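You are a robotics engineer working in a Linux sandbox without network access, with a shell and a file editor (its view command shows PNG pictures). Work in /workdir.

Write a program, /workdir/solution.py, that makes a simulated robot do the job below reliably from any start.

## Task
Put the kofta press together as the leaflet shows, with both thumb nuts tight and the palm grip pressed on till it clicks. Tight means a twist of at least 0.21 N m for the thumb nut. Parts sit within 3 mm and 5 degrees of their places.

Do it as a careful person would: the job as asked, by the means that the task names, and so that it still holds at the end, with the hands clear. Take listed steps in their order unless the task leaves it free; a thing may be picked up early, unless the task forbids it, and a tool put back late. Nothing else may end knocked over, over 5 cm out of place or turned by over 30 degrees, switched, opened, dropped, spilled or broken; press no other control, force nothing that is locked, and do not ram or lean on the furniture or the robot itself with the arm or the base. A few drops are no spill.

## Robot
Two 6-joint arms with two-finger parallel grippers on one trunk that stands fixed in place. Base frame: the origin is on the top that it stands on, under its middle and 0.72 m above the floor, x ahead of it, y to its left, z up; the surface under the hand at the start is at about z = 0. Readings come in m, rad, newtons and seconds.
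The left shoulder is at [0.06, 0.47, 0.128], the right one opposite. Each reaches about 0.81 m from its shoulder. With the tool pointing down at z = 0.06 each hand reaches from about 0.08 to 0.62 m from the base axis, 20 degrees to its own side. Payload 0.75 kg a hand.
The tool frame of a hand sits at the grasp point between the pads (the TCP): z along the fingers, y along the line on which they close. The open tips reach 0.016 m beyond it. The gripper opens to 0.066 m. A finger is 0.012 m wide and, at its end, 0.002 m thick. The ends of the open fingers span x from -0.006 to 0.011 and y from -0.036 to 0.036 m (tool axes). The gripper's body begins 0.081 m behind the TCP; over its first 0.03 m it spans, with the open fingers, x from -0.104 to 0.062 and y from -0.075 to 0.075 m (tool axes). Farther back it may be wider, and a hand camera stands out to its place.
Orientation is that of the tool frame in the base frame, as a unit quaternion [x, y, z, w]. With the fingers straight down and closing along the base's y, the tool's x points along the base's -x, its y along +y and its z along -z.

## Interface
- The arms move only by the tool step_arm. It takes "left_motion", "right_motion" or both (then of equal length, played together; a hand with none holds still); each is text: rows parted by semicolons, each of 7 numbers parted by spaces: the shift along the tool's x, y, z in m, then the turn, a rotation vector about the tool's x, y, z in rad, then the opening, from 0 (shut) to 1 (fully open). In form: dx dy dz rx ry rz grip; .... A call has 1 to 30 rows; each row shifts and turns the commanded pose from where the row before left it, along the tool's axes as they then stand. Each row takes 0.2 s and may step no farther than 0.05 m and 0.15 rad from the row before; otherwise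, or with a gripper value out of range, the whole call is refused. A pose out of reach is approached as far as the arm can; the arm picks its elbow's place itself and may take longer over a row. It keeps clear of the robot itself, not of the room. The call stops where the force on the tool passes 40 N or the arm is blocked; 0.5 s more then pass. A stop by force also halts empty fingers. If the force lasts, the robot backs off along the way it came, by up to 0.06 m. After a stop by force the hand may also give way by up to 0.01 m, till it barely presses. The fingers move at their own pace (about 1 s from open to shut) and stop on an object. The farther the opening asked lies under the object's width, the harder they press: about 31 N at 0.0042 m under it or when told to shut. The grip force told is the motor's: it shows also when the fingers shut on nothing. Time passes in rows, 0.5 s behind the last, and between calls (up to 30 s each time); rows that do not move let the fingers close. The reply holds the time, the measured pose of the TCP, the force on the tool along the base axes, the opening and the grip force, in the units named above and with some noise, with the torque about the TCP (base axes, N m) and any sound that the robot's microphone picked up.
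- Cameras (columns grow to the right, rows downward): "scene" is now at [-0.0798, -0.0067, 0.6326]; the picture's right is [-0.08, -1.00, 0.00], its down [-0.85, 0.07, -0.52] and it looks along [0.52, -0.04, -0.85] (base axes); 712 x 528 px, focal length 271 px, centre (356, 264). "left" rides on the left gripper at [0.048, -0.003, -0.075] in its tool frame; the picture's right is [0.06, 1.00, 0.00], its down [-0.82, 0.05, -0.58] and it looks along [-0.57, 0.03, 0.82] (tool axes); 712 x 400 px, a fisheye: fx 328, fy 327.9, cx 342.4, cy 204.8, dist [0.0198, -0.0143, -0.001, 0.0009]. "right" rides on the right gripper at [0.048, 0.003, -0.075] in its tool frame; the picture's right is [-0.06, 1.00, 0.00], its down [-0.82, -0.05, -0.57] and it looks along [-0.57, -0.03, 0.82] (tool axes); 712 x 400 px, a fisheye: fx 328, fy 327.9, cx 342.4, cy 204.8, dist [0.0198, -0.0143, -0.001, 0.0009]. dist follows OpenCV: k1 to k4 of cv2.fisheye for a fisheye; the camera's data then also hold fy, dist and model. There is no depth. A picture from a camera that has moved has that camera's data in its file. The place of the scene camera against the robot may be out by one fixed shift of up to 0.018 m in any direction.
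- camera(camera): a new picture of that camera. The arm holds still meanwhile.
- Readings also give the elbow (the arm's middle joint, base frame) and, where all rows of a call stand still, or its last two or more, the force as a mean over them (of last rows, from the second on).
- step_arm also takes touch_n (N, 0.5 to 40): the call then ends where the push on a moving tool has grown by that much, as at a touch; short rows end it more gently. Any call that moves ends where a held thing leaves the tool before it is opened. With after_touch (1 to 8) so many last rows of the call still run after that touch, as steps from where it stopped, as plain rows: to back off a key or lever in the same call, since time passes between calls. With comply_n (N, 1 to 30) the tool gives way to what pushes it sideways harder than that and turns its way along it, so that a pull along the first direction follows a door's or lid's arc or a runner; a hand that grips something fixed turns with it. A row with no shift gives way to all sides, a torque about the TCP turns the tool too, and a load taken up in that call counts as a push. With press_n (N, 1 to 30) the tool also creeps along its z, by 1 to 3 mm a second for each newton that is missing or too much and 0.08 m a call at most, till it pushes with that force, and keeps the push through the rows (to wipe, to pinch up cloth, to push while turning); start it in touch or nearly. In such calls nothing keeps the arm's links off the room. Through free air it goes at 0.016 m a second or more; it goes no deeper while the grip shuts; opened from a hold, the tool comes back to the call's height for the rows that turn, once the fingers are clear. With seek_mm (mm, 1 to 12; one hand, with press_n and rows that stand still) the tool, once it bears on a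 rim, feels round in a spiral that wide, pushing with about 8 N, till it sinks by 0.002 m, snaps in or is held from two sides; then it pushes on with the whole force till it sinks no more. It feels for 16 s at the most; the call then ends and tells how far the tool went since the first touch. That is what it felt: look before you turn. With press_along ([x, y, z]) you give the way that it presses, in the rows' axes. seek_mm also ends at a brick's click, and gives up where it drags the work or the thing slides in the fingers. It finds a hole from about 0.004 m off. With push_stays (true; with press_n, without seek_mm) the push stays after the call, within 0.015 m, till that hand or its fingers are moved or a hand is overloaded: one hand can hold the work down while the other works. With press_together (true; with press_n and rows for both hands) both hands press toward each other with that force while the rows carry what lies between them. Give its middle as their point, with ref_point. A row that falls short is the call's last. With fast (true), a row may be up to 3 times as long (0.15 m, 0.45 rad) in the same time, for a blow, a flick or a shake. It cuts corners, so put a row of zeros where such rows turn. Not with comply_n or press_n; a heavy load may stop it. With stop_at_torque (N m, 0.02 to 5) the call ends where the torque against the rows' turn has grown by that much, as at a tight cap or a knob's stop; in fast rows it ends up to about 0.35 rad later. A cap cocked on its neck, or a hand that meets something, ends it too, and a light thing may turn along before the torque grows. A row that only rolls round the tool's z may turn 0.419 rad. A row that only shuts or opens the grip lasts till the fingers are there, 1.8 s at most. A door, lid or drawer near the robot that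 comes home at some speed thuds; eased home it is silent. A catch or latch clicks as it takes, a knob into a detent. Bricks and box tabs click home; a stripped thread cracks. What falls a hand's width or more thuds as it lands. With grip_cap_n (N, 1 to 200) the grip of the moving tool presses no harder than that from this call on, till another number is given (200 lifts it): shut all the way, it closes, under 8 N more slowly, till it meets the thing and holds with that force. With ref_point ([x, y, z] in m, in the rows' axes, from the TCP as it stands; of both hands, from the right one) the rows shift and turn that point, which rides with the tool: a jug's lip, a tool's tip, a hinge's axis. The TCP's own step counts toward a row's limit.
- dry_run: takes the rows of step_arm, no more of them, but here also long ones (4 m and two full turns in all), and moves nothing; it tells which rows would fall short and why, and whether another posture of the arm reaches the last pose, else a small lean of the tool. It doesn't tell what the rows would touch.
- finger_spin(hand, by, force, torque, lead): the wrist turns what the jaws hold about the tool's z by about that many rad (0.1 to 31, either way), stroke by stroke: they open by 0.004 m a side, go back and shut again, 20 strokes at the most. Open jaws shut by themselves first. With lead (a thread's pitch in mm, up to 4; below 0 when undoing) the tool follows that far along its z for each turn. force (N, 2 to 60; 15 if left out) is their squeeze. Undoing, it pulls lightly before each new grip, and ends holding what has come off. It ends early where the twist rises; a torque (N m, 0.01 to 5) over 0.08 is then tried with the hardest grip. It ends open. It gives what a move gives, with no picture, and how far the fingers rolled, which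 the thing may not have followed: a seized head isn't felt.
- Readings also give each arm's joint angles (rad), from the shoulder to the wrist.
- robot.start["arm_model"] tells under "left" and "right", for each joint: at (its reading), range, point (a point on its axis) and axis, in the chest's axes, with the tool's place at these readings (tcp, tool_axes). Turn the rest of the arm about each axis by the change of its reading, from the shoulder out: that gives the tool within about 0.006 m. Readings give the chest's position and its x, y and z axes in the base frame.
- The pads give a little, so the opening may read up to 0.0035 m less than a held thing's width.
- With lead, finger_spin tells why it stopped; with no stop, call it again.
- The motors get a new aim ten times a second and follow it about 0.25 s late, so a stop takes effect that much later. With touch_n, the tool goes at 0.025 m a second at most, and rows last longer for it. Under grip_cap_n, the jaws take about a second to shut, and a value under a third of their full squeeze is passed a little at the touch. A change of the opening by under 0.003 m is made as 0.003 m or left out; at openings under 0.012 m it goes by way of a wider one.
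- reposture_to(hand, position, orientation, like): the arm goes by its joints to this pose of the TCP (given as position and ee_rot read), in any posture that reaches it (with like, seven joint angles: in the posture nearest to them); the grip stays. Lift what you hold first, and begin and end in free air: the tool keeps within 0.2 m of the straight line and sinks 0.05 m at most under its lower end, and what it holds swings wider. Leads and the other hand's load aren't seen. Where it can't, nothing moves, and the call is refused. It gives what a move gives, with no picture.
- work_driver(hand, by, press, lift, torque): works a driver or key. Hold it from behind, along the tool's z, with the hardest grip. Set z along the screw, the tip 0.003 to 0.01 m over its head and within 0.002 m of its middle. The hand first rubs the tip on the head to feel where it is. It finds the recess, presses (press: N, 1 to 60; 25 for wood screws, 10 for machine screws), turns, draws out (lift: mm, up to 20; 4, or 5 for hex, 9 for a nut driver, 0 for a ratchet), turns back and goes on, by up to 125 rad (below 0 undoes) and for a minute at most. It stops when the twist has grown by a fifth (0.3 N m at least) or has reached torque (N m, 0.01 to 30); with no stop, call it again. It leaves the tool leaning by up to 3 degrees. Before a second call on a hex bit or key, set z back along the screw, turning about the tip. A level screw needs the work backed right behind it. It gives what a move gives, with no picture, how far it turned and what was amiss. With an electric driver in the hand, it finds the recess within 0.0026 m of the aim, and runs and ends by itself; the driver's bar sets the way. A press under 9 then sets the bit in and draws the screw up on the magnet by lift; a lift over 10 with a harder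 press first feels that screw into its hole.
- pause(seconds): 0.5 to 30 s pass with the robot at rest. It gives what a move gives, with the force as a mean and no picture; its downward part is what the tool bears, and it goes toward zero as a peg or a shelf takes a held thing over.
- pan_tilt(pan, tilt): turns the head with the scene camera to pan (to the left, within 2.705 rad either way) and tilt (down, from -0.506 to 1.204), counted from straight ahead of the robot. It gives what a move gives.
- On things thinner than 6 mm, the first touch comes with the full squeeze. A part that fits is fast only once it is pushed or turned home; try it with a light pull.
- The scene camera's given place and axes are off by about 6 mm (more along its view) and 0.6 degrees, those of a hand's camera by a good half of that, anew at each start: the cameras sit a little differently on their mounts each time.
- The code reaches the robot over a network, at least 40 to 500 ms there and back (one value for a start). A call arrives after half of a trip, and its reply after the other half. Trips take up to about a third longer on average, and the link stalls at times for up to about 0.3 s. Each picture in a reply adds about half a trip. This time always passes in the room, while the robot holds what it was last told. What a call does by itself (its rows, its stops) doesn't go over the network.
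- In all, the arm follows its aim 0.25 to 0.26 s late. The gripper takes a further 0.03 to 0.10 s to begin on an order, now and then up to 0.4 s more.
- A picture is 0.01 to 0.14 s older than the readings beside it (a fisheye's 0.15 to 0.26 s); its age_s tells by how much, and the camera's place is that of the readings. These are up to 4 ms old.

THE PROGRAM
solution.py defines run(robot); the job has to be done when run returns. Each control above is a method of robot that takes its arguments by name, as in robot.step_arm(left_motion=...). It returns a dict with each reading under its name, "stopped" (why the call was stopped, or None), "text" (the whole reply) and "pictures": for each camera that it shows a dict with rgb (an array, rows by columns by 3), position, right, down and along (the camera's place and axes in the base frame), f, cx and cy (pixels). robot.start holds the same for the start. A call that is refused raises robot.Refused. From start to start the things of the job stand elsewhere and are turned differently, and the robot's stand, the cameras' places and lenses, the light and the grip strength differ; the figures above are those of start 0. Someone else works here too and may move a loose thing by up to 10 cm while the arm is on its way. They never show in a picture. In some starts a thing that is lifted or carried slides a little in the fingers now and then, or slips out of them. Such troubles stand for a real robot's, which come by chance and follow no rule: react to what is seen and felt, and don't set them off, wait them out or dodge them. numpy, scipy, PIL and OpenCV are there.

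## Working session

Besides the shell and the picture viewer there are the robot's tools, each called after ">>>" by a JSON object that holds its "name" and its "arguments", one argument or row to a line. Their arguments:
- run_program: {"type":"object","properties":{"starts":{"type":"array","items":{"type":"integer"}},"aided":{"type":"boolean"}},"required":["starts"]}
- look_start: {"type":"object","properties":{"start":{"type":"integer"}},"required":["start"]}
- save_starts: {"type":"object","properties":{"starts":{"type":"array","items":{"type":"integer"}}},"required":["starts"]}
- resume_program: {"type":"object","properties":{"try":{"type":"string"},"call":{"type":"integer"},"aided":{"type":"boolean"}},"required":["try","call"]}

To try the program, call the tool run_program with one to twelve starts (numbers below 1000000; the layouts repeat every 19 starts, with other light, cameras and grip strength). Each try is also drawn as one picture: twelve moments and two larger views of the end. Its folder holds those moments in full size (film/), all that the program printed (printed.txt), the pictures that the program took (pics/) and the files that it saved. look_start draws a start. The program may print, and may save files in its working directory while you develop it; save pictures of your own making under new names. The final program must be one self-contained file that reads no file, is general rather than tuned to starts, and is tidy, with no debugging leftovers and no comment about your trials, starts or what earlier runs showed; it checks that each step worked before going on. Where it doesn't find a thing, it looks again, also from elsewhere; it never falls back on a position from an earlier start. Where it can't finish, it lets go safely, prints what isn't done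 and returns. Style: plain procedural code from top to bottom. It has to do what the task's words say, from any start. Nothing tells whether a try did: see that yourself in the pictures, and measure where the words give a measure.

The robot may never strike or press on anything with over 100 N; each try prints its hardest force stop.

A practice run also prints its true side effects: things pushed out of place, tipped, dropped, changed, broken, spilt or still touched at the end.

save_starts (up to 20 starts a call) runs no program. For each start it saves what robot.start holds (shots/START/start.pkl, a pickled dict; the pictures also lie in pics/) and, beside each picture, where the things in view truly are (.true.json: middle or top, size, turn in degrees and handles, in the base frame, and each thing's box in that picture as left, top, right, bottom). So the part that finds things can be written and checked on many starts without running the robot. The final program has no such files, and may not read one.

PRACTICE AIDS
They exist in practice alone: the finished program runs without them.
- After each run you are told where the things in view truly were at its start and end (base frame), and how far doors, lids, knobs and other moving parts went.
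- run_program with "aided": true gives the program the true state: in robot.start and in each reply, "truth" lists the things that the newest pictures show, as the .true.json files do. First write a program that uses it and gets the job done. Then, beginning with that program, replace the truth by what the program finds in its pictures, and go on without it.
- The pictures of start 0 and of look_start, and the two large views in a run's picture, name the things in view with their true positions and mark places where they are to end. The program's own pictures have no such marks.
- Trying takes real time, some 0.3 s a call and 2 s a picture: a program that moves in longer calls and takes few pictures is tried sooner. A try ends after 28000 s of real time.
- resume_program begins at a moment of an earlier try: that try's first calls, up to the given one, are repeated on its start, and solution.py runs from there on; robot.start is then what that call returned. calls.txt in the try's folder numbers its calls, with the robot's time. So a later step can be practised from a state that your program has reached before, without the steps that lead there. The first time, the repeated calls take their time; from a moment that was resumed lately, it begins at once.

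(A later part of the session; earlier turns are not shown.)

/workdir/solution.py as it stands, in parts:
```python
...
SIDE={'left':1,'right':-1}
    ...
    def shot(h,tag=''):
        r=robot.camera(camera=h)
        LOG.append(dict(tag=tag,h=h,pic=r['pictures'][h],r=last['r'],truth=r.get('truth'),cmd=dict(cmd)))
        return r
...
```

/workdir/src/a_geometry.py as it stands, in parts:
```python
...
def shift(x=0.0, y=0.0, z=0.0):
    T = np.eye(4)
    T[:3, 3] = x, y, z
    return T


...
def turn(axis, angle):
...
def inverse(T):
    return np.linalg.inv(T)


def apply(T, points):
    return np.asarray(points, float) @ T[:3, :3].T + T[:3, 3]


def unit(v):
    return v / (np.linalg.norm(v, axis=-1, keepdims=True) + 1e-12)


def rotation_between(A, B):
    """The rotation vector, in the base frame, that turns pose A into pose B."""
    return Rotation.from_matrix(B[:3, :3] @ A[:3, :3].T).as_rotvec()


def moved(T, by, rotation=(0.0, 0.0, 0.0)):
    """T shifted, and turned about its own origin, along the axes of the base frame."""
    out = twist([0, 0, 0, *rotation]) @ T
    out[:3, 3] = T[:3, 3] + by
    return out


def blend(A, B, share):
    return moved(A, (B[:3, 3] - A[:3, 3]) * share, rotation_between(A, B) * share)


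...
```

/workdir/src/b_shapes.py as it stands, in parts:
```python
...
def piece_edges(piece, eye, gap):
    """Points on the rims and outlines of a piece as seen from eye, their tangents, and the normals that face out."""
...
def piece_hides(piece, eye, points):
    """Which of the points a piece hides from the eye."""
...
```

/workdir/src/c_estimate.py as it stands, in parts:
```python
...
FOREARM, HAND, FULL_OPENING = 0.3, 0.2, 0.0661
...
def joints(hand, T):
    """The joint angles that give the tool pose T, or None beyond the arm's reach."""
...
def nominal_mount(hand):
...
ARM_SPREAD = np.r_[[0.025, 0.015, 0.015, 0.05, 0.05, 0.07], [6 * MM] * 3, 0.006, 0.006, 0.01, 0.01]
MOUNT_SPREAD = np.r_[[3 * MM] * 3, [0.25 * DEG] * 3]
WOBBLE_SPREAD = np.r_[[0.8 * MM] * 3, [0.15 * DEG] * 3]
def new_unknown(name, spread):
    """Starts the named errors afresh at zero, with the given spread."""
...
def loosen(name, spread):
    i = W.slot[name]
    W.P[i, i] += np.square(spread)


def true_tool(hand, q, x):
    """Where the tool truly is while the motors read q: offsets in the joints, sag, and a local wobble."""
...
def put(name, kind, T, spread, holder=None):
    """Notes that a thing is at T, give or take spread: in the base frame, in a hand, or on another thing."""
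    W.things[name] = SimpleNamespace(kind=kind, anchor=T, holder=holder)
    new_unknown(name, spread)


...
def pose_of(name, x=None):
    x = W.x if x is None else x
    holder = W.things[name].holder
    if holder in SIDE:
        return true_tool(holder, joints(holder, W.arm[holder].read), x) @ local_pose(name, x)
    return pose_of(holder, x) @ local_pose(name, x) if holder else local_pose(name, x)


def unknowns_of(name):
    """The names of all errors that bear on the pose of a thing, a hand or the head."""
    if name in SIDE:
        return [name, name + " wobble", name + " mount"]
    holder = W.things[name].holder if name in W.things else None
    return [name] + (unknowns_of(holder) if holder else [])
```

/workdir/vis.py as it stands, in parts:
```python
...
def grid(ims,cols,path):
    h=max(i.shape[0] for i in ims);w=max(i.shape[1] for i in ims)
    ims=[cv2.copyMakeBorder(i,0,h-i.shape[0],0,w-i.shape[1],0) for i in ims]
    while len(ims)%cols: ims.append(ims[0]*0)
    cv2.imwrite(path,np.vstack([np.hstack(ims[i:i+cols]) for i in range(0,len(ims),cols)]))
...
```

View /workdir/start0/pics/000_scene.png

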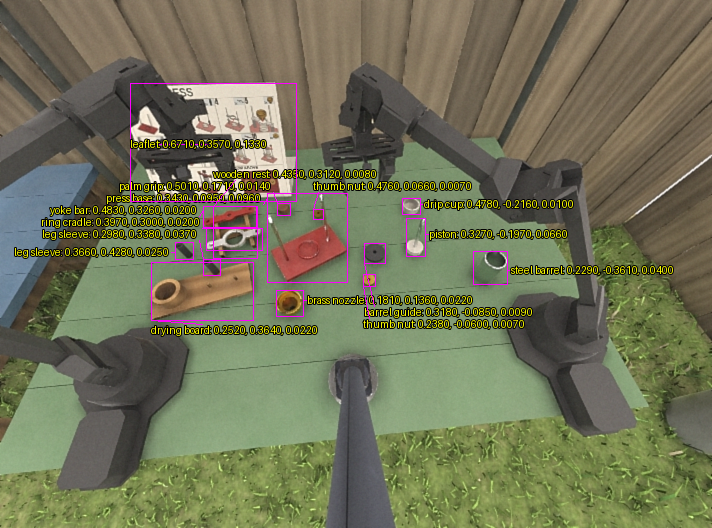

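```bash
cd /workdir; cat shots/0/pics/000_scene.true.json | head -c 3500; echo; cat solution.py; cat old/head0.py; python -c "
import pickle,cv2,vis
L=pickle.load(open('runs/003_start0/log.pkl','rb'))
print(L[0].keys(), L[0]['pic'].keys()); print({k:v for k,v in L[0]['r'].items() if k not in ('pictures',)})
vis.grid([L[i]['pic']['rgb'][:,:,::-1] for i in (12,13,16,18,20,22,24,26)],2,'v/a.png')
"
```

```text
{"time_s": 0.0, "things": [{"name": "press base", "centre": [0.343, 0.095, 0.096], "size": [0.18, 0.11, 0.193], "yaw": 116.0, "tilt": 0, "foot_top_z": [0.0, 0.193], "box": [267, 193, 347, 282]}, {"name": "drip cup", "centre": [0.478, -0.216, 0.01], "size": [0.05, 0.05, 0.02], "yaw": -94.0, "tilt": 0, "foot_top_z": [0.0, 0.02], "box": [402, 198, 420, 214]}, {"name": "leg sleeve", "centre": [0.366, 0.428, 0.025], "size": [0.02, 0.02, 0.05], "yaw": 159.0, "tilt": 0, "foot_top_z": [0.0, 0.05], "box": [175, 242, 193, 259]}, {"name": "leg sleeve", "centre": [0.298, 0.338, 0.037], "size": [0.02, 0.02, 0.05], "yaw": -17.0, "tilt": 0, "foot_top_z": [0.012, 0.062], "box": [203, 259, 220, 275]}, {"name": "ring cradle", "centre": [0.397, 0.3, 0.02], "size": [0.15, 0.063, 0.008], "yaw": -73.0, "tilt": 0, "foot_top_z": [0.016, 0.024], "box": [206, 228, 262, 250]}, {"name": "brass nozzle", "centre": [0.181, 0.136, 0.022], "size": [0.059, 0.059, 0.044], "yaw": -52.0, "tilt": 0, "foot_top_z": [0.0, 0.044], "box": [276, 290, 303, 316]}, {"name": "steel barrel", "centre": [0.229, -0.361, 0.04], "size": [0.051, 0.051, 0.08], "yaw": -124.0, "tilt": 0, "foot_top_z": [0.0, 0.08], "box": [473, 251, 507, 284]}, {"name": "piston", "centre": [0.327, -0.197, 0.066], "size": [0.045, 0.045, 0.132], "yaw": -39.0, "tilt": 0, "foot_top_z": [0.0, 0.132], "box": [406, 218, 425, 256]}, {"name": "barrel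 guide", "centre": [0.318, -0.085, 0.009], "size": [0.056, 0.056, 0.017], "yaw": 175.0, "tilt": 0, "foot_top_z": [0.0, 0.017], "box": [364, 243, 385, 263]}, {"name": "yoke bar", "centre": [0.483, 0.326, 0.02], "size": [0.15, 0.036, 0.008], "yaw": -73.0, "tilt": 0, "foot_top_z": [0.016, 0.024], "box": [203, 206, 256, 227]}, {"name": "thumb nut", "centre": [0.476, 0.066, 0.007], "size": [0.03, 0.03, 0.014], "yaw": -165.0, "tilt": 0, "foot_top_z": [0.0, 0.014], "box": [313, 209, 323, 219]}, {"name": "thumb nut", "centre": [0.238, -0.06, 0.007], "size": [0.03, 0.03, 0.014], "yaw": -123.0, "tilt": 0, "foot_top_z": [0.0, 0.014], "box": [363, 274, 375, 286]}, {"name": "palm grip", "centre": [0.501, 0.171, 0.014], "size": [0.038, 0.038, 0.027], "yaw": 151.0, "tilt": 0, "foot_top_z": [0.0, 0.027], "box": [277, 203, 290, 215]}, {"name": "wooden rest", "centre": [0.435, 0.312, 0.008], "size": [0.096, 0.156, 0.016], "yaw": -73.0, "tilt": 0, "foot_top_z": [0.0, 0.016], "box": [213, 206, 257, 258]}, {"name": "drying board", "centre": [0.252, 0.364, 0.022], "size": [0.24, 0.09, 0.044], "yaw": -77.0, "tilt": 0, "foot_top_z": [0.0, 0.044], "box": [151, 262, 253, 320]}, {"name": "leaflet", "centre": [0.671, 0.357, 0.133], "size": [0.42, 0.193, 0.265], "yaw": -93.0, "tilt": 0, "foot_top_z": [0.0, 0.265], "box": [130, 83, 296, 201]}]}
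import numpy as np
from scipy.spatial.transform import Rotation as Rot
def rx(a): c,s=np.cos(a),np.sin(a); return np.array([[1,0,0],[0,c,-s],[0,s,c]])
def ry(a): c,s=np.cos(a),np.sin(a); return np.array([[c,0,s],[0,1,0],[-s,0,c]])
def rz(a): c,s=np.cos(a),np.sin(a); return np.array([[c,-s,0],[s,c,0],[0,0,1]])
SIDE={'left':1,'right':-1}
TOOL=np.array([[0,0,1.],[0,1,0],[-1,0,0]])
def fk(h,q,P=(0.06,0.47,0.128,0.05955,0.3,0.3,0.2)):
    s=SIDE[h]
    R=rz(-s*q[0])@ry(q[1]); p=np.array([P[0],s*P[1],P[2]])+R@[P[3],0,P[4]]
    R=R@ry(q[2]-np.pi/2); p=p+R@[P[5],0,0]
    R=R@rx(-s*q[3])@ry(q[4])@rx(-s*q[5]); p=p+R@[P[6],0,0]
    return p,R@TOOL
LIM=np.array([[-3.05,3.05],[-1.81,1.22],[0.035,3.1],[-3.05,3.05],[-1.83,2.19],[-3.05,3.05]])
def ik(h,p,R,flip=False):
    s=SIDE[h]; W=R@TOOL.T
    w=p-0.2*W[:,0]-[0.06,s*0.47,0.128]
    yaw=np.arctan2(w[1],w[0]); r=np.hypot(w[0],w[1]); d=np.hypot(r,w[2])
    a=np.hypot(0.05955,0.3); b=0.3
    if not 0.08<d<a+b-1e-4: return None
    up=np.arctan2(w[2],r)+np.arccos((a*a+d*d-b*b)/(2*a*d))
    q1=np.arctan2(0.3,0.05955)-up
    bend=np.pi-np.arccos((a*a+b*b-d*d)/(2*a*b))
    q2=bend-up-q1+np.pi/2
    M=(rz(yaw)@ry(q1+q2-np.pi/2)).T@W
    q4=np.arccos(np.clip(M[0,0],-1,1)); q3=np.arctan2(M[1,0],-M[2,0]); q5=np.arctan2(M[0,1],M[0,2])
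    if flip: q4=-q4; q3-=np.sign(q3)*np.pi; q5-=np.sign(q5)*np.pi
    return np.array([-s*yaw,q1,q2,-s*q3,q4,-s*q5])
def ok(h,p,R):
    q=ik(h,np.array(p,float),R)
    return q is not None and (q>LIM[:,0]+0.05).all() and (q<LIM[:,1]-0.05).all() and q[2]>0.35
import numpy as np, pickle
from scipy.spatial.transform import Rotation as Rot
def rows_to(p0,R0,p1,R1,g,step=0.04,astep=0.14,tail=0):
    rv=Rot.from_matrix(R0.T@R1).as_rotvec()
    n=max(1,int(np.ceil(max(np.linalg.norm(p1-p0)/step,np.linalg.norm(rv)/astep))))
    out=[];R=R0
    for i in range(n):
        d=R.T@(p1-p0)/n
        out.append(' '.join(f'{v:.6f}' for v in [*d,*(rv/n),g]))
        R=R@Rot.from_rotvec(rv/n).as_matrix()
    out+=[f'0 0 0 0 0 0 {g}']*tail
    return ';'.join(out)
def down(yaw=0,pitch=0):
    return Rot.from_euler('z',yaw).as_matrix()@Rot.from_euler('y',-pitch).as_matrix()@np.diag([-1.,1,-1])
LOG=[]
def run(robot):
    r=robot.start
    cmd={h:(np.array(r[h+'_position']),Rot.from_quat(r[h+'_ee_rot']).as_matrix()) for h in('left','right')}
    last={'r':r}
    def go(h,p,R,g=1,tail=1,**k):
        p=np.array(p,float)
        r=robot.step_arm(**{h+'_motion':rows_to(*cmd[h],p,R,g,tail=tail)},**k)
        cmd[h]=(p,R); last['r']=r
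        Rm=Rot.from_quat(r[h+'_ee_rot']).as_matrix()
        print(h,'cmd',p.round(3),'err',np.round((np.array(r[h+'_position'])-p)*1000,1),np.round(np.degrees(Rot.from_matrix(Rm@R.T).as_rotvec()),2),r['stopped'],r['clock'])
        return r
    def shot(h,tag=''):
        r=robot.camera(camera=h)
        LOG.append(dict(tag=tag,h=h,pic=r['pictures'][h],r=last['r'],truth=r.get('truth'),cmd=dict(cmd)))
        return r
    try: body(robot,go,shot,cmd)
    finally: pickle.dump(LOG,open('log.pkl','wb'))
def body(robot,go,shot,cmd):
    T={}
    for t in robot.start['truth']: T.setdefault(t['name'],[]).append(np.array(t['centre']))
    go('left',[0.3,0.3,0.3],down(0,0));go('right',[0.3,-0.3,0.3],down(0,0))
    for g in (1,0.75,0.5,0.25,0):
        go('right',[0.3,-0.3,0.3],down(0,0),g=g,tail=6);shot('right',f'open{g}')
        go('left',[0.3,0.3,0.3],down(0,0),g=g,tail=6);shot('left',f'open{g}')
    go('left',[0.25,0.10,0.33],down(-1.57,0.95))
    for yaw,g in((0,1),(0,0),(1.57,1),(1.57,0.3),(0.8,1)):
        go('right',[0.25,-0.1,0.25],down(yaw,0),g=g,tail=6);shot('left','hand')
    go('right',[0.25,-0.45,0.3],down(0,0))
    go('left',[0.25,0.3,0.3],down(-1,0))
    go('right',[0.25,-0.45,0.3],down(0,0))
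import numpy as np, pickle
from scipy.spatial.transform import Rotation as Rot
def rows_to(p0,R0,p1,R1,g,step=0.04,astep=0.14,tail=0):
    rv=Rot.from_matrix(R0.T@R1).as_rotvec()
    n=max(1,int(np.ceil(max(np.linalg.norm(p1-p0)/step,np.linalg.norm(rv)/astep))))
    out=[];R=R0
    for i in range(n):
        d=R.T@(p1-p0)/n
        out.append(' '.join(f'{v:.6f}' for v in [*d,*(rv/n),g]))
        R=R@Rot.from_rotvec(rv/n).as_matrix()
    out+=[f'0 0 0 0 0 0 {g}']*tail
    return ';'.join(out)
def down(yaw=0,pitch=0):
    return Rot.from_euler('z',yaw).as_matrix()@Rot.from_euler('y',-pitch).as_matrix()@np.diag([-1.,1,-1])
LOG=[]
def run(robot):
    r=robot.start
    cmd={h:(np.array(r[h+'_position']),Rot.from_quat(r[h+'_ee_rot']).as_matrix()) for h in('left','right')}
    last={'r':r}
    def go(h,p,R,g=1,tail=1,**k):
        p=np.array(p,float)
        r=robot.step_arm(**{h+'_motion':rows_to(*cmd[h],p,R,g,tail=tail)},**k)
        cmd[h]=(p,R); last['r']=r
        Rm=Rot.from_quat(r[h+'_ee_rot']).as_matrix()
        print(h,'cmd',p.round(3),'err',np.round((np.array(r[h+'_position'])-p)*1000,1),np.round(np.degrees(Rot.from_matrix(Rm@R.T).as_rotvec()),2),r['stopped'],r['clock'])
        return r
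    def shot(h,tag=''):
        r=robot.camera(camera=h)
        LOG.append(dict(tag=tag,h=h,pic=r['pictures'][h],r=last['r'],truth=r.get('truth'),cmd=dict(cmd)))
        return r
    try: body(robot,go,shot,cmd)
    finally: pickle.dump(LOG,open('log.pkl','wb'))
dict_keys(['tag', 'h', 'pic', 'r', 'truth', 'cmd']) dict_keys(['position', 'right', 'down', 'along', 'f', 'cx', 'cy', 'fy', 'dist', 'model', 'age_s', 'rgb'])
{'stopped': None, 'text': "clock: 3.8\nleft_position: [0.5966, 0.4988, 0.2308]\nleft_ee_rot: [-0.004, 0.957, -0.004, 0.292]\nleft_force: [-4.7, -0.8, -1.7]\nleft_torque: [0.06, -0.11, 0.02]\nleft_grip_width: 0.0661\nleft_grasp_force: 0.1\nleft_joint angles: [-0.072, 0.229, 0.0, 1.375, 0.056, 0.948, -0.082]\nleft_elbow: [0.186, 0.479, 0.4069]\nright_position: [0.3498, -0.0463, 0.2204]\nright_ee_rot: [0.001, 1.0, -0.006, -0.004]\nright_force: [-3.7, -5.9, -3.0]\nright_torque: [0.13, -0.07, 0.0]\nright_grip_width: 0.0661\nright_grasp_force: 0.2\nright_joint angles: [0.97, 0.658, 0.0, 0.604, 0.0, 1.895, 0.972]\nright_elbow: [0.1898, -0.28, 0.3291]\nleft joints allow a turn about the tool's z of: [2.967, -3.142]\nchest position: [-0.0001, -0.0, 0.1279]\nchest axes: [[1.0, 0.0, 0.0], [0.0, 1.0, 0.0], [0.0, 0.0, 1.0]]\nhead pan, tilt: [-0.084, 1.025]", 'clock': 3.8, 'left_position': [0.5966, 0.4988, 0.2308], 'left_ee_rot': [-0.004, 0.957, -0.004, 0.292], 'left_force': [-4.7, -0.8, -1.7], 'left_torque': [0.06, -0.11, 0.02], 'left_grip_width': 0.0661, 'left_grasp_force': 0.1, 'left_joint angles': [-0.072, 0.229, 0.0, 1.375, 0.056, 0.948, -0.082], 'left_elbow': [0.186, 0.479, 0.4069], 'right_position': [0.3498, -0.0463, 0.2204], 'right_ee_rot': [0.001, 1.0, -0.006, -0.004], 'right_force': [-3.7, -5.9, -3.0], 'right_torque': [0.13, -0.07, 0.0], 'right_grip_width': 0.0661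, 'right_grasp_force': 0.2, 'right_joint angles': [0.97, 0.658, 0.0, 0.604, 0.0, 1.895, 0.972], 'right_elbow': [0.1898, -0.28, 0.3291], "left joints allow a turn about the tool's z of": [2.967, -3.142], 'chest position': [-0.0001, -0.0, 0.1279], 'chest axes': [[1.0, 0.0, 0.0], [0.0, 1.0, 0.0], [0.0, 0.0, 1.0]], 'head pan, tilt': [-0.084, 1.025], 'truth': [{'name': 'press base', 'centre': [0.343, 0.095, 0.096], 'size': [0.18, 0.11, 0.193], 'yaw': 116.0, 'tilt': 0, 'foot_top_z': [0.0, 0.193]}, {'name': 'drip cup', 'centre': [0.478, -0.216, 0.01], 'size': [0.05, 0.05, 0.02], 'yaw': -94.0, 'tilt': 0, 'foot_top_z': [0.0, 0.02]}, {'name': 'leg sleeve', 'centre': [0.366, 0.428, 0.025], 'size': [0.02, 0.02, 0.05], 'yaw': 159.0, 'tilt': 0, 'foot_top_z': [0.0, 0.05]}, {'name': 'leg sleeve', 'centre': [0.298, 0.338, 0.037], 'size': [0.02, 0.02, 0.05], 'yaw': -17.0, 'tilt': 0, 'foot_top_z': [0.012, 0.062]}, {'name': 'ring cradle', 'centre': [0.397, 0.3, 0.02], 'size': [0.15, 0.063, 0.008], 'yaw': -73.0, 'tilt': 0, 'foot_top_z': [0.016, 0.024]}, {'name': 'brass nozzle', 'centre': [0.181, 0.136, 0.022], 'size': [0.059, 0.059, 0.044], 'yaw': -52.0, 'tilt': 0, 'foot_top_z': [0.0, 0.044]}, {'name': 'steel barrel', 'centre': [0.229, -0.361, 0.04], 'size': [0.051, 0.051, 0.08], 'yaw': -124.0, 'tilt': 0, 'foot_top_z': [0.0, 0.08]}, {'name': 'piston', 'centre': [0.327, -0.197, 0.066], 'size': [0.045, 0.045, 0.132], 'yaw': -39.0, 'tilt': 0, 'foot_top_z': [0.0, 0.132]}, {'name': 'barrel guide', 'centre': [0.318, -0.085, 0.009], 'size': [0.056, 0.056, 0.017], 'yaw': 175.0, 'tilt': 0, 'foot_top_z': [0.0, 0.017]}, {'name': 'yoke bar', 'centre': [0.483, 0.326, 0.02], 'size': [0.15, 0.036, 0.008], 'yaw': -73.0, 'tilt': 0, 'foot_top_z': [0.016, 0.024]}, {'name': 'thumb nut', 'centre': [0.476, 0.066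, 0.007], 'size': [0.03, 0.03, 0.014], 'yaw': -165.0, 'tilt': 0, 'foot_top_z': [0.0, 0.014]}, {'name': 'thumb nut', 'centre': [0.238, -0.06, 0.007], 'size': [0.03, 0.03, 0.014], 'yaw': -123.0, 'tilt': 0, 'foot_top_z': [0.0, 0.014]}, {'name': 'palm grip', 'centre': [0.501, 0.171, 0.014], 'size': [0.038, 0.038, 0.027], 'yaw': 151.0, 'tilt': 0, 'foot_top_z': [0.0, 0.027]}, {'name': 'leaflet', 'centre': [0.671, 0.357, 0.133], 'size': [0.42, 0.193, 0.265], 'yaw': -93.0, 'tilt': 0, 'foot_top_z': [0.0, 0.265]}, {'name': 'wooden rest', 'centre': [0.435, 0.312, 0.008], 'size': [0.096, 0.156, 0.016], 'yaw': -73.0, 'tilt': 0, 'foot_top_z': [0.0, 0.016]}, {'name': 'drying board', 'centre': [0.252, 0.364, 0.022], 'size': [0.24, 0.09, 0.044], 'yaw': -77.0, 'tilt': 0, 'foot_top_z': [0.0, 0.044]}]}
```

View /workdir/v/a.png

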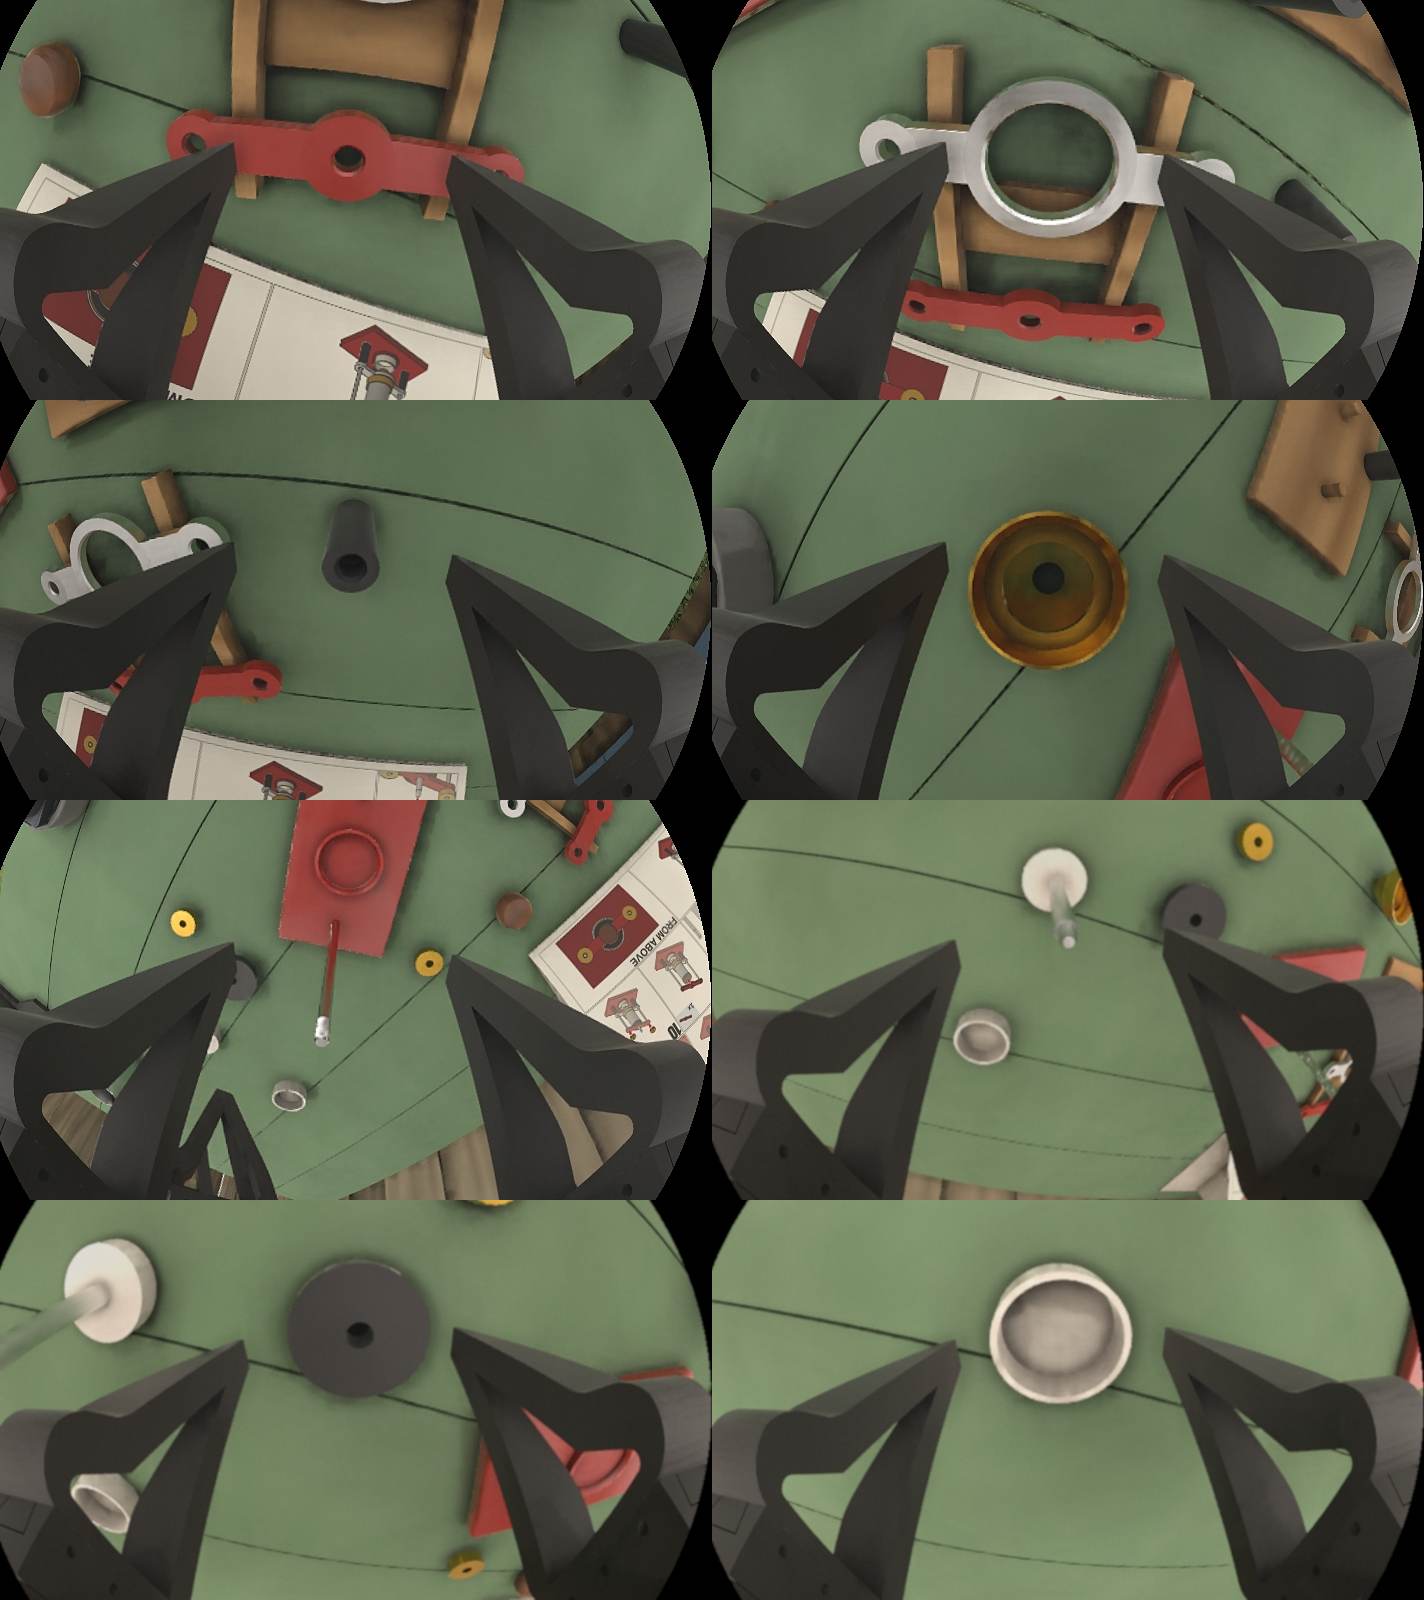

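```bash
cd /workdir; cat > src/d_vision.py <<'EOF'
# ---------------------------------------------------------------- pictures

FINGER_EDGES = np.array([[(-21.24, 5.58, -40), (-0.93, -0.05, 16)], [(-0.93, -0.05, 16), (8.91, -0.05, 16)],
                         [(8.91, 2.2, 16), (18.23, 21.53, -30)]]) * MM


def picture(camera):
    return make_view(camera, W.robot.camera(camera=camera)["pictures"][camera])


def make_view(camera, shot):
    reported = np.eye(4)
    reported[:3] = np.stack([shot[key] for key in ("right", "down", "along", "position")], 1)
    image = cv2.GaussianBlur(shot["rgb"].astype(np.float32), (0, 0), 0.7)
    gain = 100 / (cv2.GaussianBlur(image.mean(2), (0, 0), 5)[..., None] + 30)
    view = SimpleNamespace(
        camera=camera, reported=reported, image=image, dist=shot.get("dist"),
        focal=np.array([shot["f"], shot.get("fy", shot["f"])]), centre=np.array([shot["cx"], shot["cy"]]),
        slopes=[cv2.Sobel(image, cv2.CV_32F, *way, scale=1 / 8) * gain for way in ((1, 0), (0, 1))])
    lit = cv2.morphologyEx((image.max(2) > 8).astype(np.uint8), cv2.MORPH_CLOSE, np.ones((25, 25)))
    view.lit = view.free = cv2.erode(lit, np.ones((9, 9)), borderValue=0)
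    if camera in SIDE:
        arm, read = W.arm[camera], reported @ inverse(nominal_mount(camera))
        arm.bias += 0.3 * (arm.read[:3, 3] - read[:3, 3]).clip(-2 * MM, 2 * MM)
        arm.read = read
        mask_fingers(view)
    return view


def mount_pose(hand, x):
    error = x[W.slot[hand + " mount"]]
    return moved(nominal_mount(hand), error[:3], error[3:])


def eye_pose(view, x):
    if view.camera == "scene":
        error = x[W.slot["scene"]]
        return moved(view.reported, error[:3], error[3:])
    return true_tool(view.camera, joints(view.camera, W.arm[view.camera].read), x) @ mount_pose(view.camera, x)


def bend(view, angle):
    return 1 + sum(k * angle ** (2 * i + 2) for i, k in enumerate(view.dist))


def project(view, points):
    """The pixels of points that are given in the camera's frame."""
    if view.dist is None:
        scale = 1 / np.maximum(points[..., 2], 0.01)
    else:
        off_axis = np.hypot(points[..., 0], points[..., 1]) + 1e-12
        angle = np.minimum(np.arctan2(off_axis, points[..., 2]), 1.5)
        scale = angle * bend(view, angle) / off_axis
    return points[..., :2] * scale[..., None] * view.focal + view.centre


def look_up(layer, pixels):
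    """The values of a picture's layer at pixels, 0 outside it."""
    u, v = np.moveaxis(np.rint(pixels).astype(int), -1, 0)
    return layer[v.clip(0, layer.shape[0] - 1), u.clip(0, layer.shape[1] - 1)] * (
        (u >= 0) & (v >= 0) & (u < layer.shape[1]) & (v < layer.shape[0]))


def finger_edges(hand, side):
    return (FINGER_EDGES + [0, W.arm[hand].opening / 2, 0]) * [1, side, 1]


def mask_fingers(view):
    cover = np.zeros_like(view.lit)
    to_eye = inverse(mount_pose(view.camera, W.x))
    for side in (-1, 1):
        edges = finger_edges(view.camera, side)
        edges[0, 0] += 0.35 * (edges[0, 0] - edges[0, 1])
        outline = project(view, apply(to_eye, np.vstack([np.linspace(a, b, 8) for a, b in edges])))
        far = view.centre[0] + 500 * side
        outline = np.vstack([outline, (far, outline[-1, 1] - 40), (far, 600), (outline[0, 0], 600)])
        cv2.fillPoly(cover, [np.rint(outline).astype(np.int32)], 1)
    view.free = view.lit & ~cv2.dilate(cover, np.ones((9, 9)))


def hidden(eye, points, names):
    """Which of the points are hidden from the eye by the named things."""
    out = np.zeros(len(points), bool)
    rays = unit(points - eye)
    for name in names:
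        T = pose_of(name)
        to_thing = inverse(T)
        for piece in SHAPES[W.things[name].kind]:
            centre = apply(T, piece.centre) - eye
            near = ~out & (centre @ centre - (rays @ centre) ** 2 < piece.half @ piece.half)
            if near.any():
                out[near] = piece_hides(piece, apply(to_thing, eye), apply(to_thing, points[near]))
    return out


def thing_edges(view, kind, T, others=(), spacing=4):
    """The edges of a thing at T that the camera sees: points, tangents, outward ways, is outline, colour change."""
    E = eye_pose(view, W.x)
    eye = apply(inverse(T), E[:3, 3])
    parts = []
    for piece in SHAPES[kind]:
        gap = spacing * np.linalg.norm(eye - piece.centre) / view.focal[0]
        points, tangents, outward, outline = piece_edges(piece, eye, gap)
        parts.append((points, tangents, outward, outline, np.outer(outline, piece.edge)))
    edges = [np.concatenate(column) for column in zip(*parts)]
    seen = look_up(view.free, project(view, apply(inverse(E) @ T, edges[0]))) > 0
    for piece in SHAPES[kind]:
        seen[seen] = ~piece_hides(piece, eye, edges[0][seen])
    seen[seen] = ~hidden(E[:3, 3], apply(T, edges[0][seen]), others)
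    return [column[seen] for column in edges]


def project_edges(view, M, edges):
    """Pixels, outward normals and pixel shifts per shift and turn, of the edges of a thing at M before the camera."""
    points = apply(M, edges[0])
    pixels = project(view, points)
    slope = np.stack([project(view, points + 1e-6 * axis) - pixels for axis in np.eye(3)], -1) / 1e-6
    tangent, outward = (np.einsum("nij,nj->ni", slope, edges[i] @ M[:3, :3].T) for i in (1, 2))
    normals = unit(tangent[:, ::-1] * [1, -1])
    normals[(normals * outward).sum(1) < 0] *= -1
    return pixels, normals, np.concatenate([slope, np.cross((points - M[:3, 3])[:, None], slope)], -1)


def edge_strength(gx, gy, normal, colour):
    """How much the colour changes across a line rather than along it: in the given way, or in any."""
    across, along = gx * normal[..., :1] + gy * normal[..., 1:], gy * normal[..., :1] - gx * normal[..., 1:]
    plain = np.sqrt((across ** 2).sum(-1)) - np.sqrt((along ** 2).sum(-1))
    return np.where(colour.any(-1), (across * colour).sum(-1) - np.abs((along * colour).sum(-1)), plain).clip(0)


def saturate(strength):
    return strength ** 2 / (strength ** 2 + 16)


def match_edges(view, pixels, normals, colours, reach):
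    """For each edge point the way along its normal to the likeliest edge in the picture, and a weight."""
    steps = np.arange(-2.5 * reach - 1, 2.5 * reach + 1.1, 0.5)
    spots = (pixels[:, None] + steps[:, None] * normals[:, None]).astype(np.float32)
    gx, gy = (cv2.remap(layer, spots, None, cv2.INTER_CUBIC) for layer in view.slopes)
    strength = edge_strength(gx, gy, normals[:, None], colours[:, None])
    before, here, after = strength[:, :-2], strength[:, 1:-1], strength[:, 2:]
    offset = steps[1:-1] + 0.25 * (after - before) / np.maximum(2 * here - before - after, 1e-6)
    weight = saturate(here) * (here > before) * (here >= after)
    best = np.arange(len(pixels)), (weight * here ** 0.3 * np.exp(-0.5 * (steps[1:-1] / reach) ** 2)).argmax(1)
    return np.where(weight[best] > 0, offset[best], 0), weight[best]


def coarse_search(view, M, edges, spread):
    """The shift and turn of M, within the covariance spread, that lays the most edges on those of the picture."""
    edges = [column[::1 + len(column) // 160] for column in edges]
    pixels, normals, slope = project_edges(view, M, edges)
    values, vectors = np.linalg.eigh(spread)
    root = vectors * np.sqrt(values.clip(0))
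    _, effect, modes = np.linalg.svd(np.einsum("ni,nij->nj", normals, slope) @ root, full_matrices=False)
    effect, modes = effect[:3] / np.sqrt(len(pixels)), modes[:3] @ root.T
    step = max(1.0, effect[0] / 6)
    grid = np.array(list(itertools.product(*(
        np.arange(-int(3.5 * e / step), int(3.5 * e / step) + 1) * step / max(e, 1e-9) for e in effect))))
    grid = grid[(grid ** 2).sum(1) < 13]
    bins = np.rint(np.arctan2(normals[:, 1], normals[:, 0]) / (np.pi / 8)) % np.where(edges[4].any(1), 16, 8)
    keys, groups = np.unique(np.c_[bins, edges[4]], axis=0, return_inverse=True)
    score = np.zeros(len(grid))
    for k, key in enumerate(keys):
        chosen = groups.ravel() == k
        spots = pixels[chosen, None] + np.einsum("nij,gj->ngi", slope[chosen], grid @ modes)
        low = (spots.min((0, 1)).astype(int) - 6).clip(0, np.array(view.lit.shape[::-1]) - 2)
        high = np.maximum(spots.max((0, 1)).astype(int) + 7, low + 2)
        gx, gy = (layer[low[1]:high[1], low[0]:high[0]] for layer in view.slopes)
        normal = np.array([np.cos(key[0] * np.pi / 8), np.sin(key[0] * np.pi / 8)])
        layer = saturate(0.6 * edge_strength(gx, gy, normal, key[1:]))
        score += look_up(cv2.dilate(layer, np.ones((2 * int(step / 1.5) + 1,) * 2)), spots - low).sum(0)
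    return grid[np.argmax(score / len(pixels) - 0.008 * (grid ** 2).sum(1))] @ modes, step


def linearise(relative, x, index):
    """A pose that depends on the unknowns, and how it shifts and turns with them."""
    M, slope = relative(x), np.zeros((6, len(x)))
    for i in index:
        nudged = x.copy()
        nudged[i] += 1e-6
        N = relative(nudged)
        spin = N[:3, :3] @ M[:3, :3].T
        slope[:, i] = np.r_[N[:3, 3] - M[:3, 3], spin[2, 1], spin[0, 2], spin[1, 0]] / 1e-6
    return M, slope


def fit(view, unknowns, relative, find_edges, need):
    """Sharpens the estimate by laying edges on the picture, if the share need of them is found there.

    relative(x) is the pose before the camera of what has the edges. Returns the share found, None if out of sight.
    """
    index = np.unique(np.concatenate([W.slot[name] for name in unknowns]))
    prior, edges = W.x, find_edges()
    if len(edges[0]) < 20:
        return None
    M, G = linearise(relative, prior, index)
    spread = G @ W.P @ G.T + 1e-14 * np.eye(6)
    jump, step = coarse_search(view, M, edges, spread)
    W.x, share = prior + W.P @ G.T @ np.linalg.solve(spread, jump), 0.0
    for reach in [3 * step, 2 * step] * (step > 1.2) + [2.5, 1.8, 1.2]:
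        M, G = linearise(relative, W.x, index)
        edges = find_edges()
        if len(edges[0]) < 20:
            share = 0.0
            break
        pixels, normals, slope = project_edges(view, M, edges)
        offset, weight = match_edges(view, pixels, normals, edges[4], reach)
        J = np.c_[np.einsum("ni,nij->nj", normals, slope), edges[3]]  # the last unknown swells the outline
        start, miss = G @ (W.x - prior), offset
        for _ in range(3):
            trust = weight / (1 + (miss / (0.6 * reach)) ** 2) ** 2 * min(1, 25 / weight.sum()) / 0.5 ** 2
            H, b = J.T @ (J * trust[:, None]), J.T @ (trust * offset)
            swell = H[6] / (H[6, 6] + 1 / 0.3 ** 2)
            swelling = b[6] / (H[6, 6] + 1 / 0.3 ** 2)
            H, b = (H - np.outer(H[6], swell))[:6, :6], (b - swell * b[6])[:6]
            gain = W.P @ G.T @ inverse(np.eye(6) + H @ G @ W.P @ G.T)
            W.x = prior + gain @ (b + H @ start)
            change = G @ (W.x - prior) - start
            miss = offset - J @ np.r_[change, swelling - swell[:6] @ change]
        share = np.average(weight * (np.abs(miss) < 1.2), weights=0.3 + edges[3])
    if share < need:
        W.x = prior
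    else:
        W.P = W.P - gain @ H @ G @ W.P
        W.P = (W.P + W.P.T) / 2
    return share


def fit_thing(view, name, need=0.45):
    others = [other for other in W.things if other != name]
    return fit(view, unknowns_of(view.camera) + unknowns_of(name),
               lambda x: inverse(eye_pose(view, x)) @ pose_of(name, x),
               lambda: thing_edges(view, W.things[name].kind, pose_of(name), others), need)


def fit_fingers(view):
    """Measures how the camera sits on the hand."""
    hand, parts = view.camera, []
    for side in (-1, 1):
        for (a, b), count, out in zip(finger_edges(hand, side), (40, 8, 40), ((0, -1, 0), (0, -1, 0), (1, 0, 0))):
            for share in np.linspace(0.15, 0.85, count):
                parts.append((a + share * (b - a), unit(b - a), np.multiply(out, [1, side, 1]), True, DARK))
    edges = [np.array(column) for column in zip(*parts)]
    share = fit(view, [hand + " mount"], lambda x: inverse(mount_pose(hand, x)), lambda: edges, 0.7)
    mask_fingers(view)
    return share >= 0.7


EOF
cat > src/e_motion.py <<'EOF'
# ---------------------------------------------------------------- moving

def begin(robot):
    W.robot, W.x, W.P, W.slot, W.things, W.arm = robot, np.zeros(0), np.zeros((0, 0)), {}, {}, {}
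    new_unknown("scene", np.r_[[12 * MM] * 3, [0.7 * DEG] * 3])
    for hand in SIDE:
        new_unknown(hand, ARM_SPREAD)
        new_unknown(hand + " wobble", WOBBLE_SPREAD)
        new_unknown(hand + " mount", MOUNT_SPREAD)
        W.arm[hand] = SimpleNamespace(read=None, bias=np.zeros(3), grip=FULL_OPENING, held=None)
    note(robot.start)
    for hand, arm in W.arm.items():
        arm.aim = arm.read


def note(reply):
    """Takes in the readings of a reply. An arm's wobble is forgotten bit by bit as it moves."""
    for hand, arm in W.arm.items():
        read = shift(*(reply[hand + "_position"] - arm.bias))
        read[:3, :3] = Rotation.from_quat(reply[hand + "_ee_rot"]).as_matrix()
        if arm.read is not None:
            way = np.linalg.norm(read[:3, 3] - arm.read[:3, 3]) + 0.15 * np.linalg.norm(rotation_between(arm.read, read))
            keep, i = np.exp(-way / 0.25), W.slot[hand + " wobble"]
            W.x[i] *= keep
            W.P[i] *= keep
            W.P[:, i] *= keep
            loosen(hand + " wobble", WOBBLE_SPREAD * np.sqrt(1 - keep ** 2))
        arm.read, arm.opening = read, reply[hand + "_grip_width"]
        arm.force, arm.squeeze = np.array(reply[hand + "_force"]), reply[hand + "_grasp_force"]
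    W.reply = reply
    return reply


def send(hand, aims, pace=0.035, rest=1, **options):
    """Leads the aim of a hand through the given poses, then lets it rest. Returns why it was stopped, or None."""
    arm, poses = W.arm[hand], []
    for start, aim in zip([arm.aim] + aims, aims):
        spin = rotation_between(start, aim)
        way = max(np.linalg.norm(aim[:3, 3] - start[:3, 3]) / pace, np.linalg.norm(spin) / 0.13)
        count = max(1, int(np.ceil(way)))
        poses += [blend(start, aim, (k + 1) / count) for k in range(count)]
    poses += (poses[-1:] or [arm.aim]) * rest
    for first in range(0, len(poses), 30):
        rows = []
        for pose in poses[first:first + 30]:
            step = inverse(arm.aim) @ pose
            row = [*step[:3, 3], *rotation_between(np.eye(4), step), min(1.0, arm.grip / FULL_OPENING)]
            rows.append(" ".join(f"{value:.6f}" for value in row))
            arm.aim = pose
        reply = note(W.robot.step_arm(**{hand + "_motion": "; ".join(rows)}, **options))
        if reply["stopped"]:
            arm.aim = arm.read
            return reply["stopped"]
    return None


def set_grip(hand, opening, **options):
    W.arm[hand].grip = opening
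    return send(hand, [], rest=2, **options)


EOF
python - <<'EOF'
import re
s=open('/workdir/src/c_estimate.py').read()
s=s.replace('"""The names of all errors that bear on the pose of a thing, a hand or the head."""','"""The names of all errors that bear on the pose of a thing, a hand or a camera."""')
open('/workdir/src/c_estimate.py','w').write(s)
EOF
cat > lib.py <<'EOF'
"""dev: loads src/*.py into one namespace"""
import glob,pickle,cv2,numpy as np
def load(extra=''):
    g={}
    for f in sorted(glob.glob('/workdir/src/[a-z]_*.py')):
        exec(compile(open(f).read(),f,'exec'),g)
    return g
KIND={'press base':'base','drip cup':'cup','leg sleeve':'sleeve','ring cradle':'cradle','brass nozzle':'nozzle','steel barrel':'barrel','piston':'piston','barrel guide':'guide','yoke bar':'yoke','thumb nut':'nut','palm grip':'grip','wooden rest':'rest','drying board':'board','leaflet':'leaflet'}
def overlay(g,view,names,scale=1,im=None):
    W=g['W']
    if im is None:
        im=cv2.resize(view.image.clip(0,255).astype(np.uint8)[:,:,::-1].copy(),None,fx=scale,fy=scale,interpolation=cv2.INTER_CUBIC)
    for n in names:
        T=g['pose_of'](n); e=g['thing_edges'](view,W.things[n].kind,T,[o for o in W.things if o!=n])
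        if len(e[0])==0: continue
        M=np.linalg.inv(g['eye_pose'](view,W.x))@T
        px,nr,_=g['project_edges'](view,M,e)
        off,w=g['match_edges'](view,px,nr,e[4],1.2)
        for p,o,ww in zip(px,off,w):
            c=(255,255,0) if ww>0.5 and abs(o)<1.2 else (255,0,255)
            cv2.circle(im,tuple(int(round(v*16)) for v in (p+0.5)*scale-0.5),12,c,-1,cv2.LINE_AA,4)
    return im
EOF
cat > t1.py <<'EOF'
import lib,vis,pickle,numpy as np,time,cv2
from types import SimpleNamespace as NS
g=lib.load(); globals().update(g)
L=pickle.load(open('runs/003_start0/log.pkl','rb'))
begin(NS(start=L[0]['r']))
for i,t in enumerate(L[0]['r']['truth']):
    k=lib.KIND[t['name']]
    if k not in SHAPES: continue
    n=k if k not in W.things else k+'2'
    yaw=t['yaw']*DEG+(np.pi/2 if k=='rest' else 0)*0
    put(n,k,shift(t['centre'][0],t['centre'][1],t['foot_top_z'][0])@turn('z',yaw),[5*MM,5*MM,0.3*MM,0.001,0.001,0.03])
ims=[]
for i in list(range(20,22))+list(range(12,20))+list(range(22,28)):
    e=L[i]; note(e['r']); t0=time.time()
    v=make_view(e['h'],e['pic']); ok=fit_fingers(v)
    out={}
    for n in W.things:
        if n in('rest','board'): continue
        s=fit_thing(v,n)
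        if s is not None: out[n]=round(float(s),2)
    print(i,e['h'],ok,out,round(time.time()-t0,2))
    im=lib.overlay(g,v,W.things); im[v.free==0]//=2
    ims.append(im)
vis.grid([ims[i] for i in (0,1,2,3,6,8,10,12)],2,'v/a.png')
for h in SIDE: print(h,W.x[W.slot[h]].round(4),(W.x[W.slot[h+' mount']]*1000).round(2))
for n in W.things: print(n,(W.x[W.slot[n]]*1000).round(1))
EOF
python t1.py
```

```text
Traceback (most recent call last):
  File "/workdir/t1.py", line 15, in <module>
    v=make_view(e['h'],e['pic']); ok=fit_fingers(v)
                                     ~~~~~~~~~~~^^^
  File "/workdir/src/d_vision.py", line 244, in fit_fingers
    share = fit(view, [hand + " mount"], lambda x: inverse(mount_pose(hand, x)), lambda: edges, 0.7)
  File "/workdir/src/d_vision.py", line 200, in fit
    for reach in [3 * step, 2 * step] * (step > 1.2) + [2.5, 1.8, 1.2]:
                 ~~~~~~~~~~~~~~~~~~~~~^~~~~~~~~~~~~~
TypeError: can't multiply sequence by non-int of type 'numpy.bool'
```

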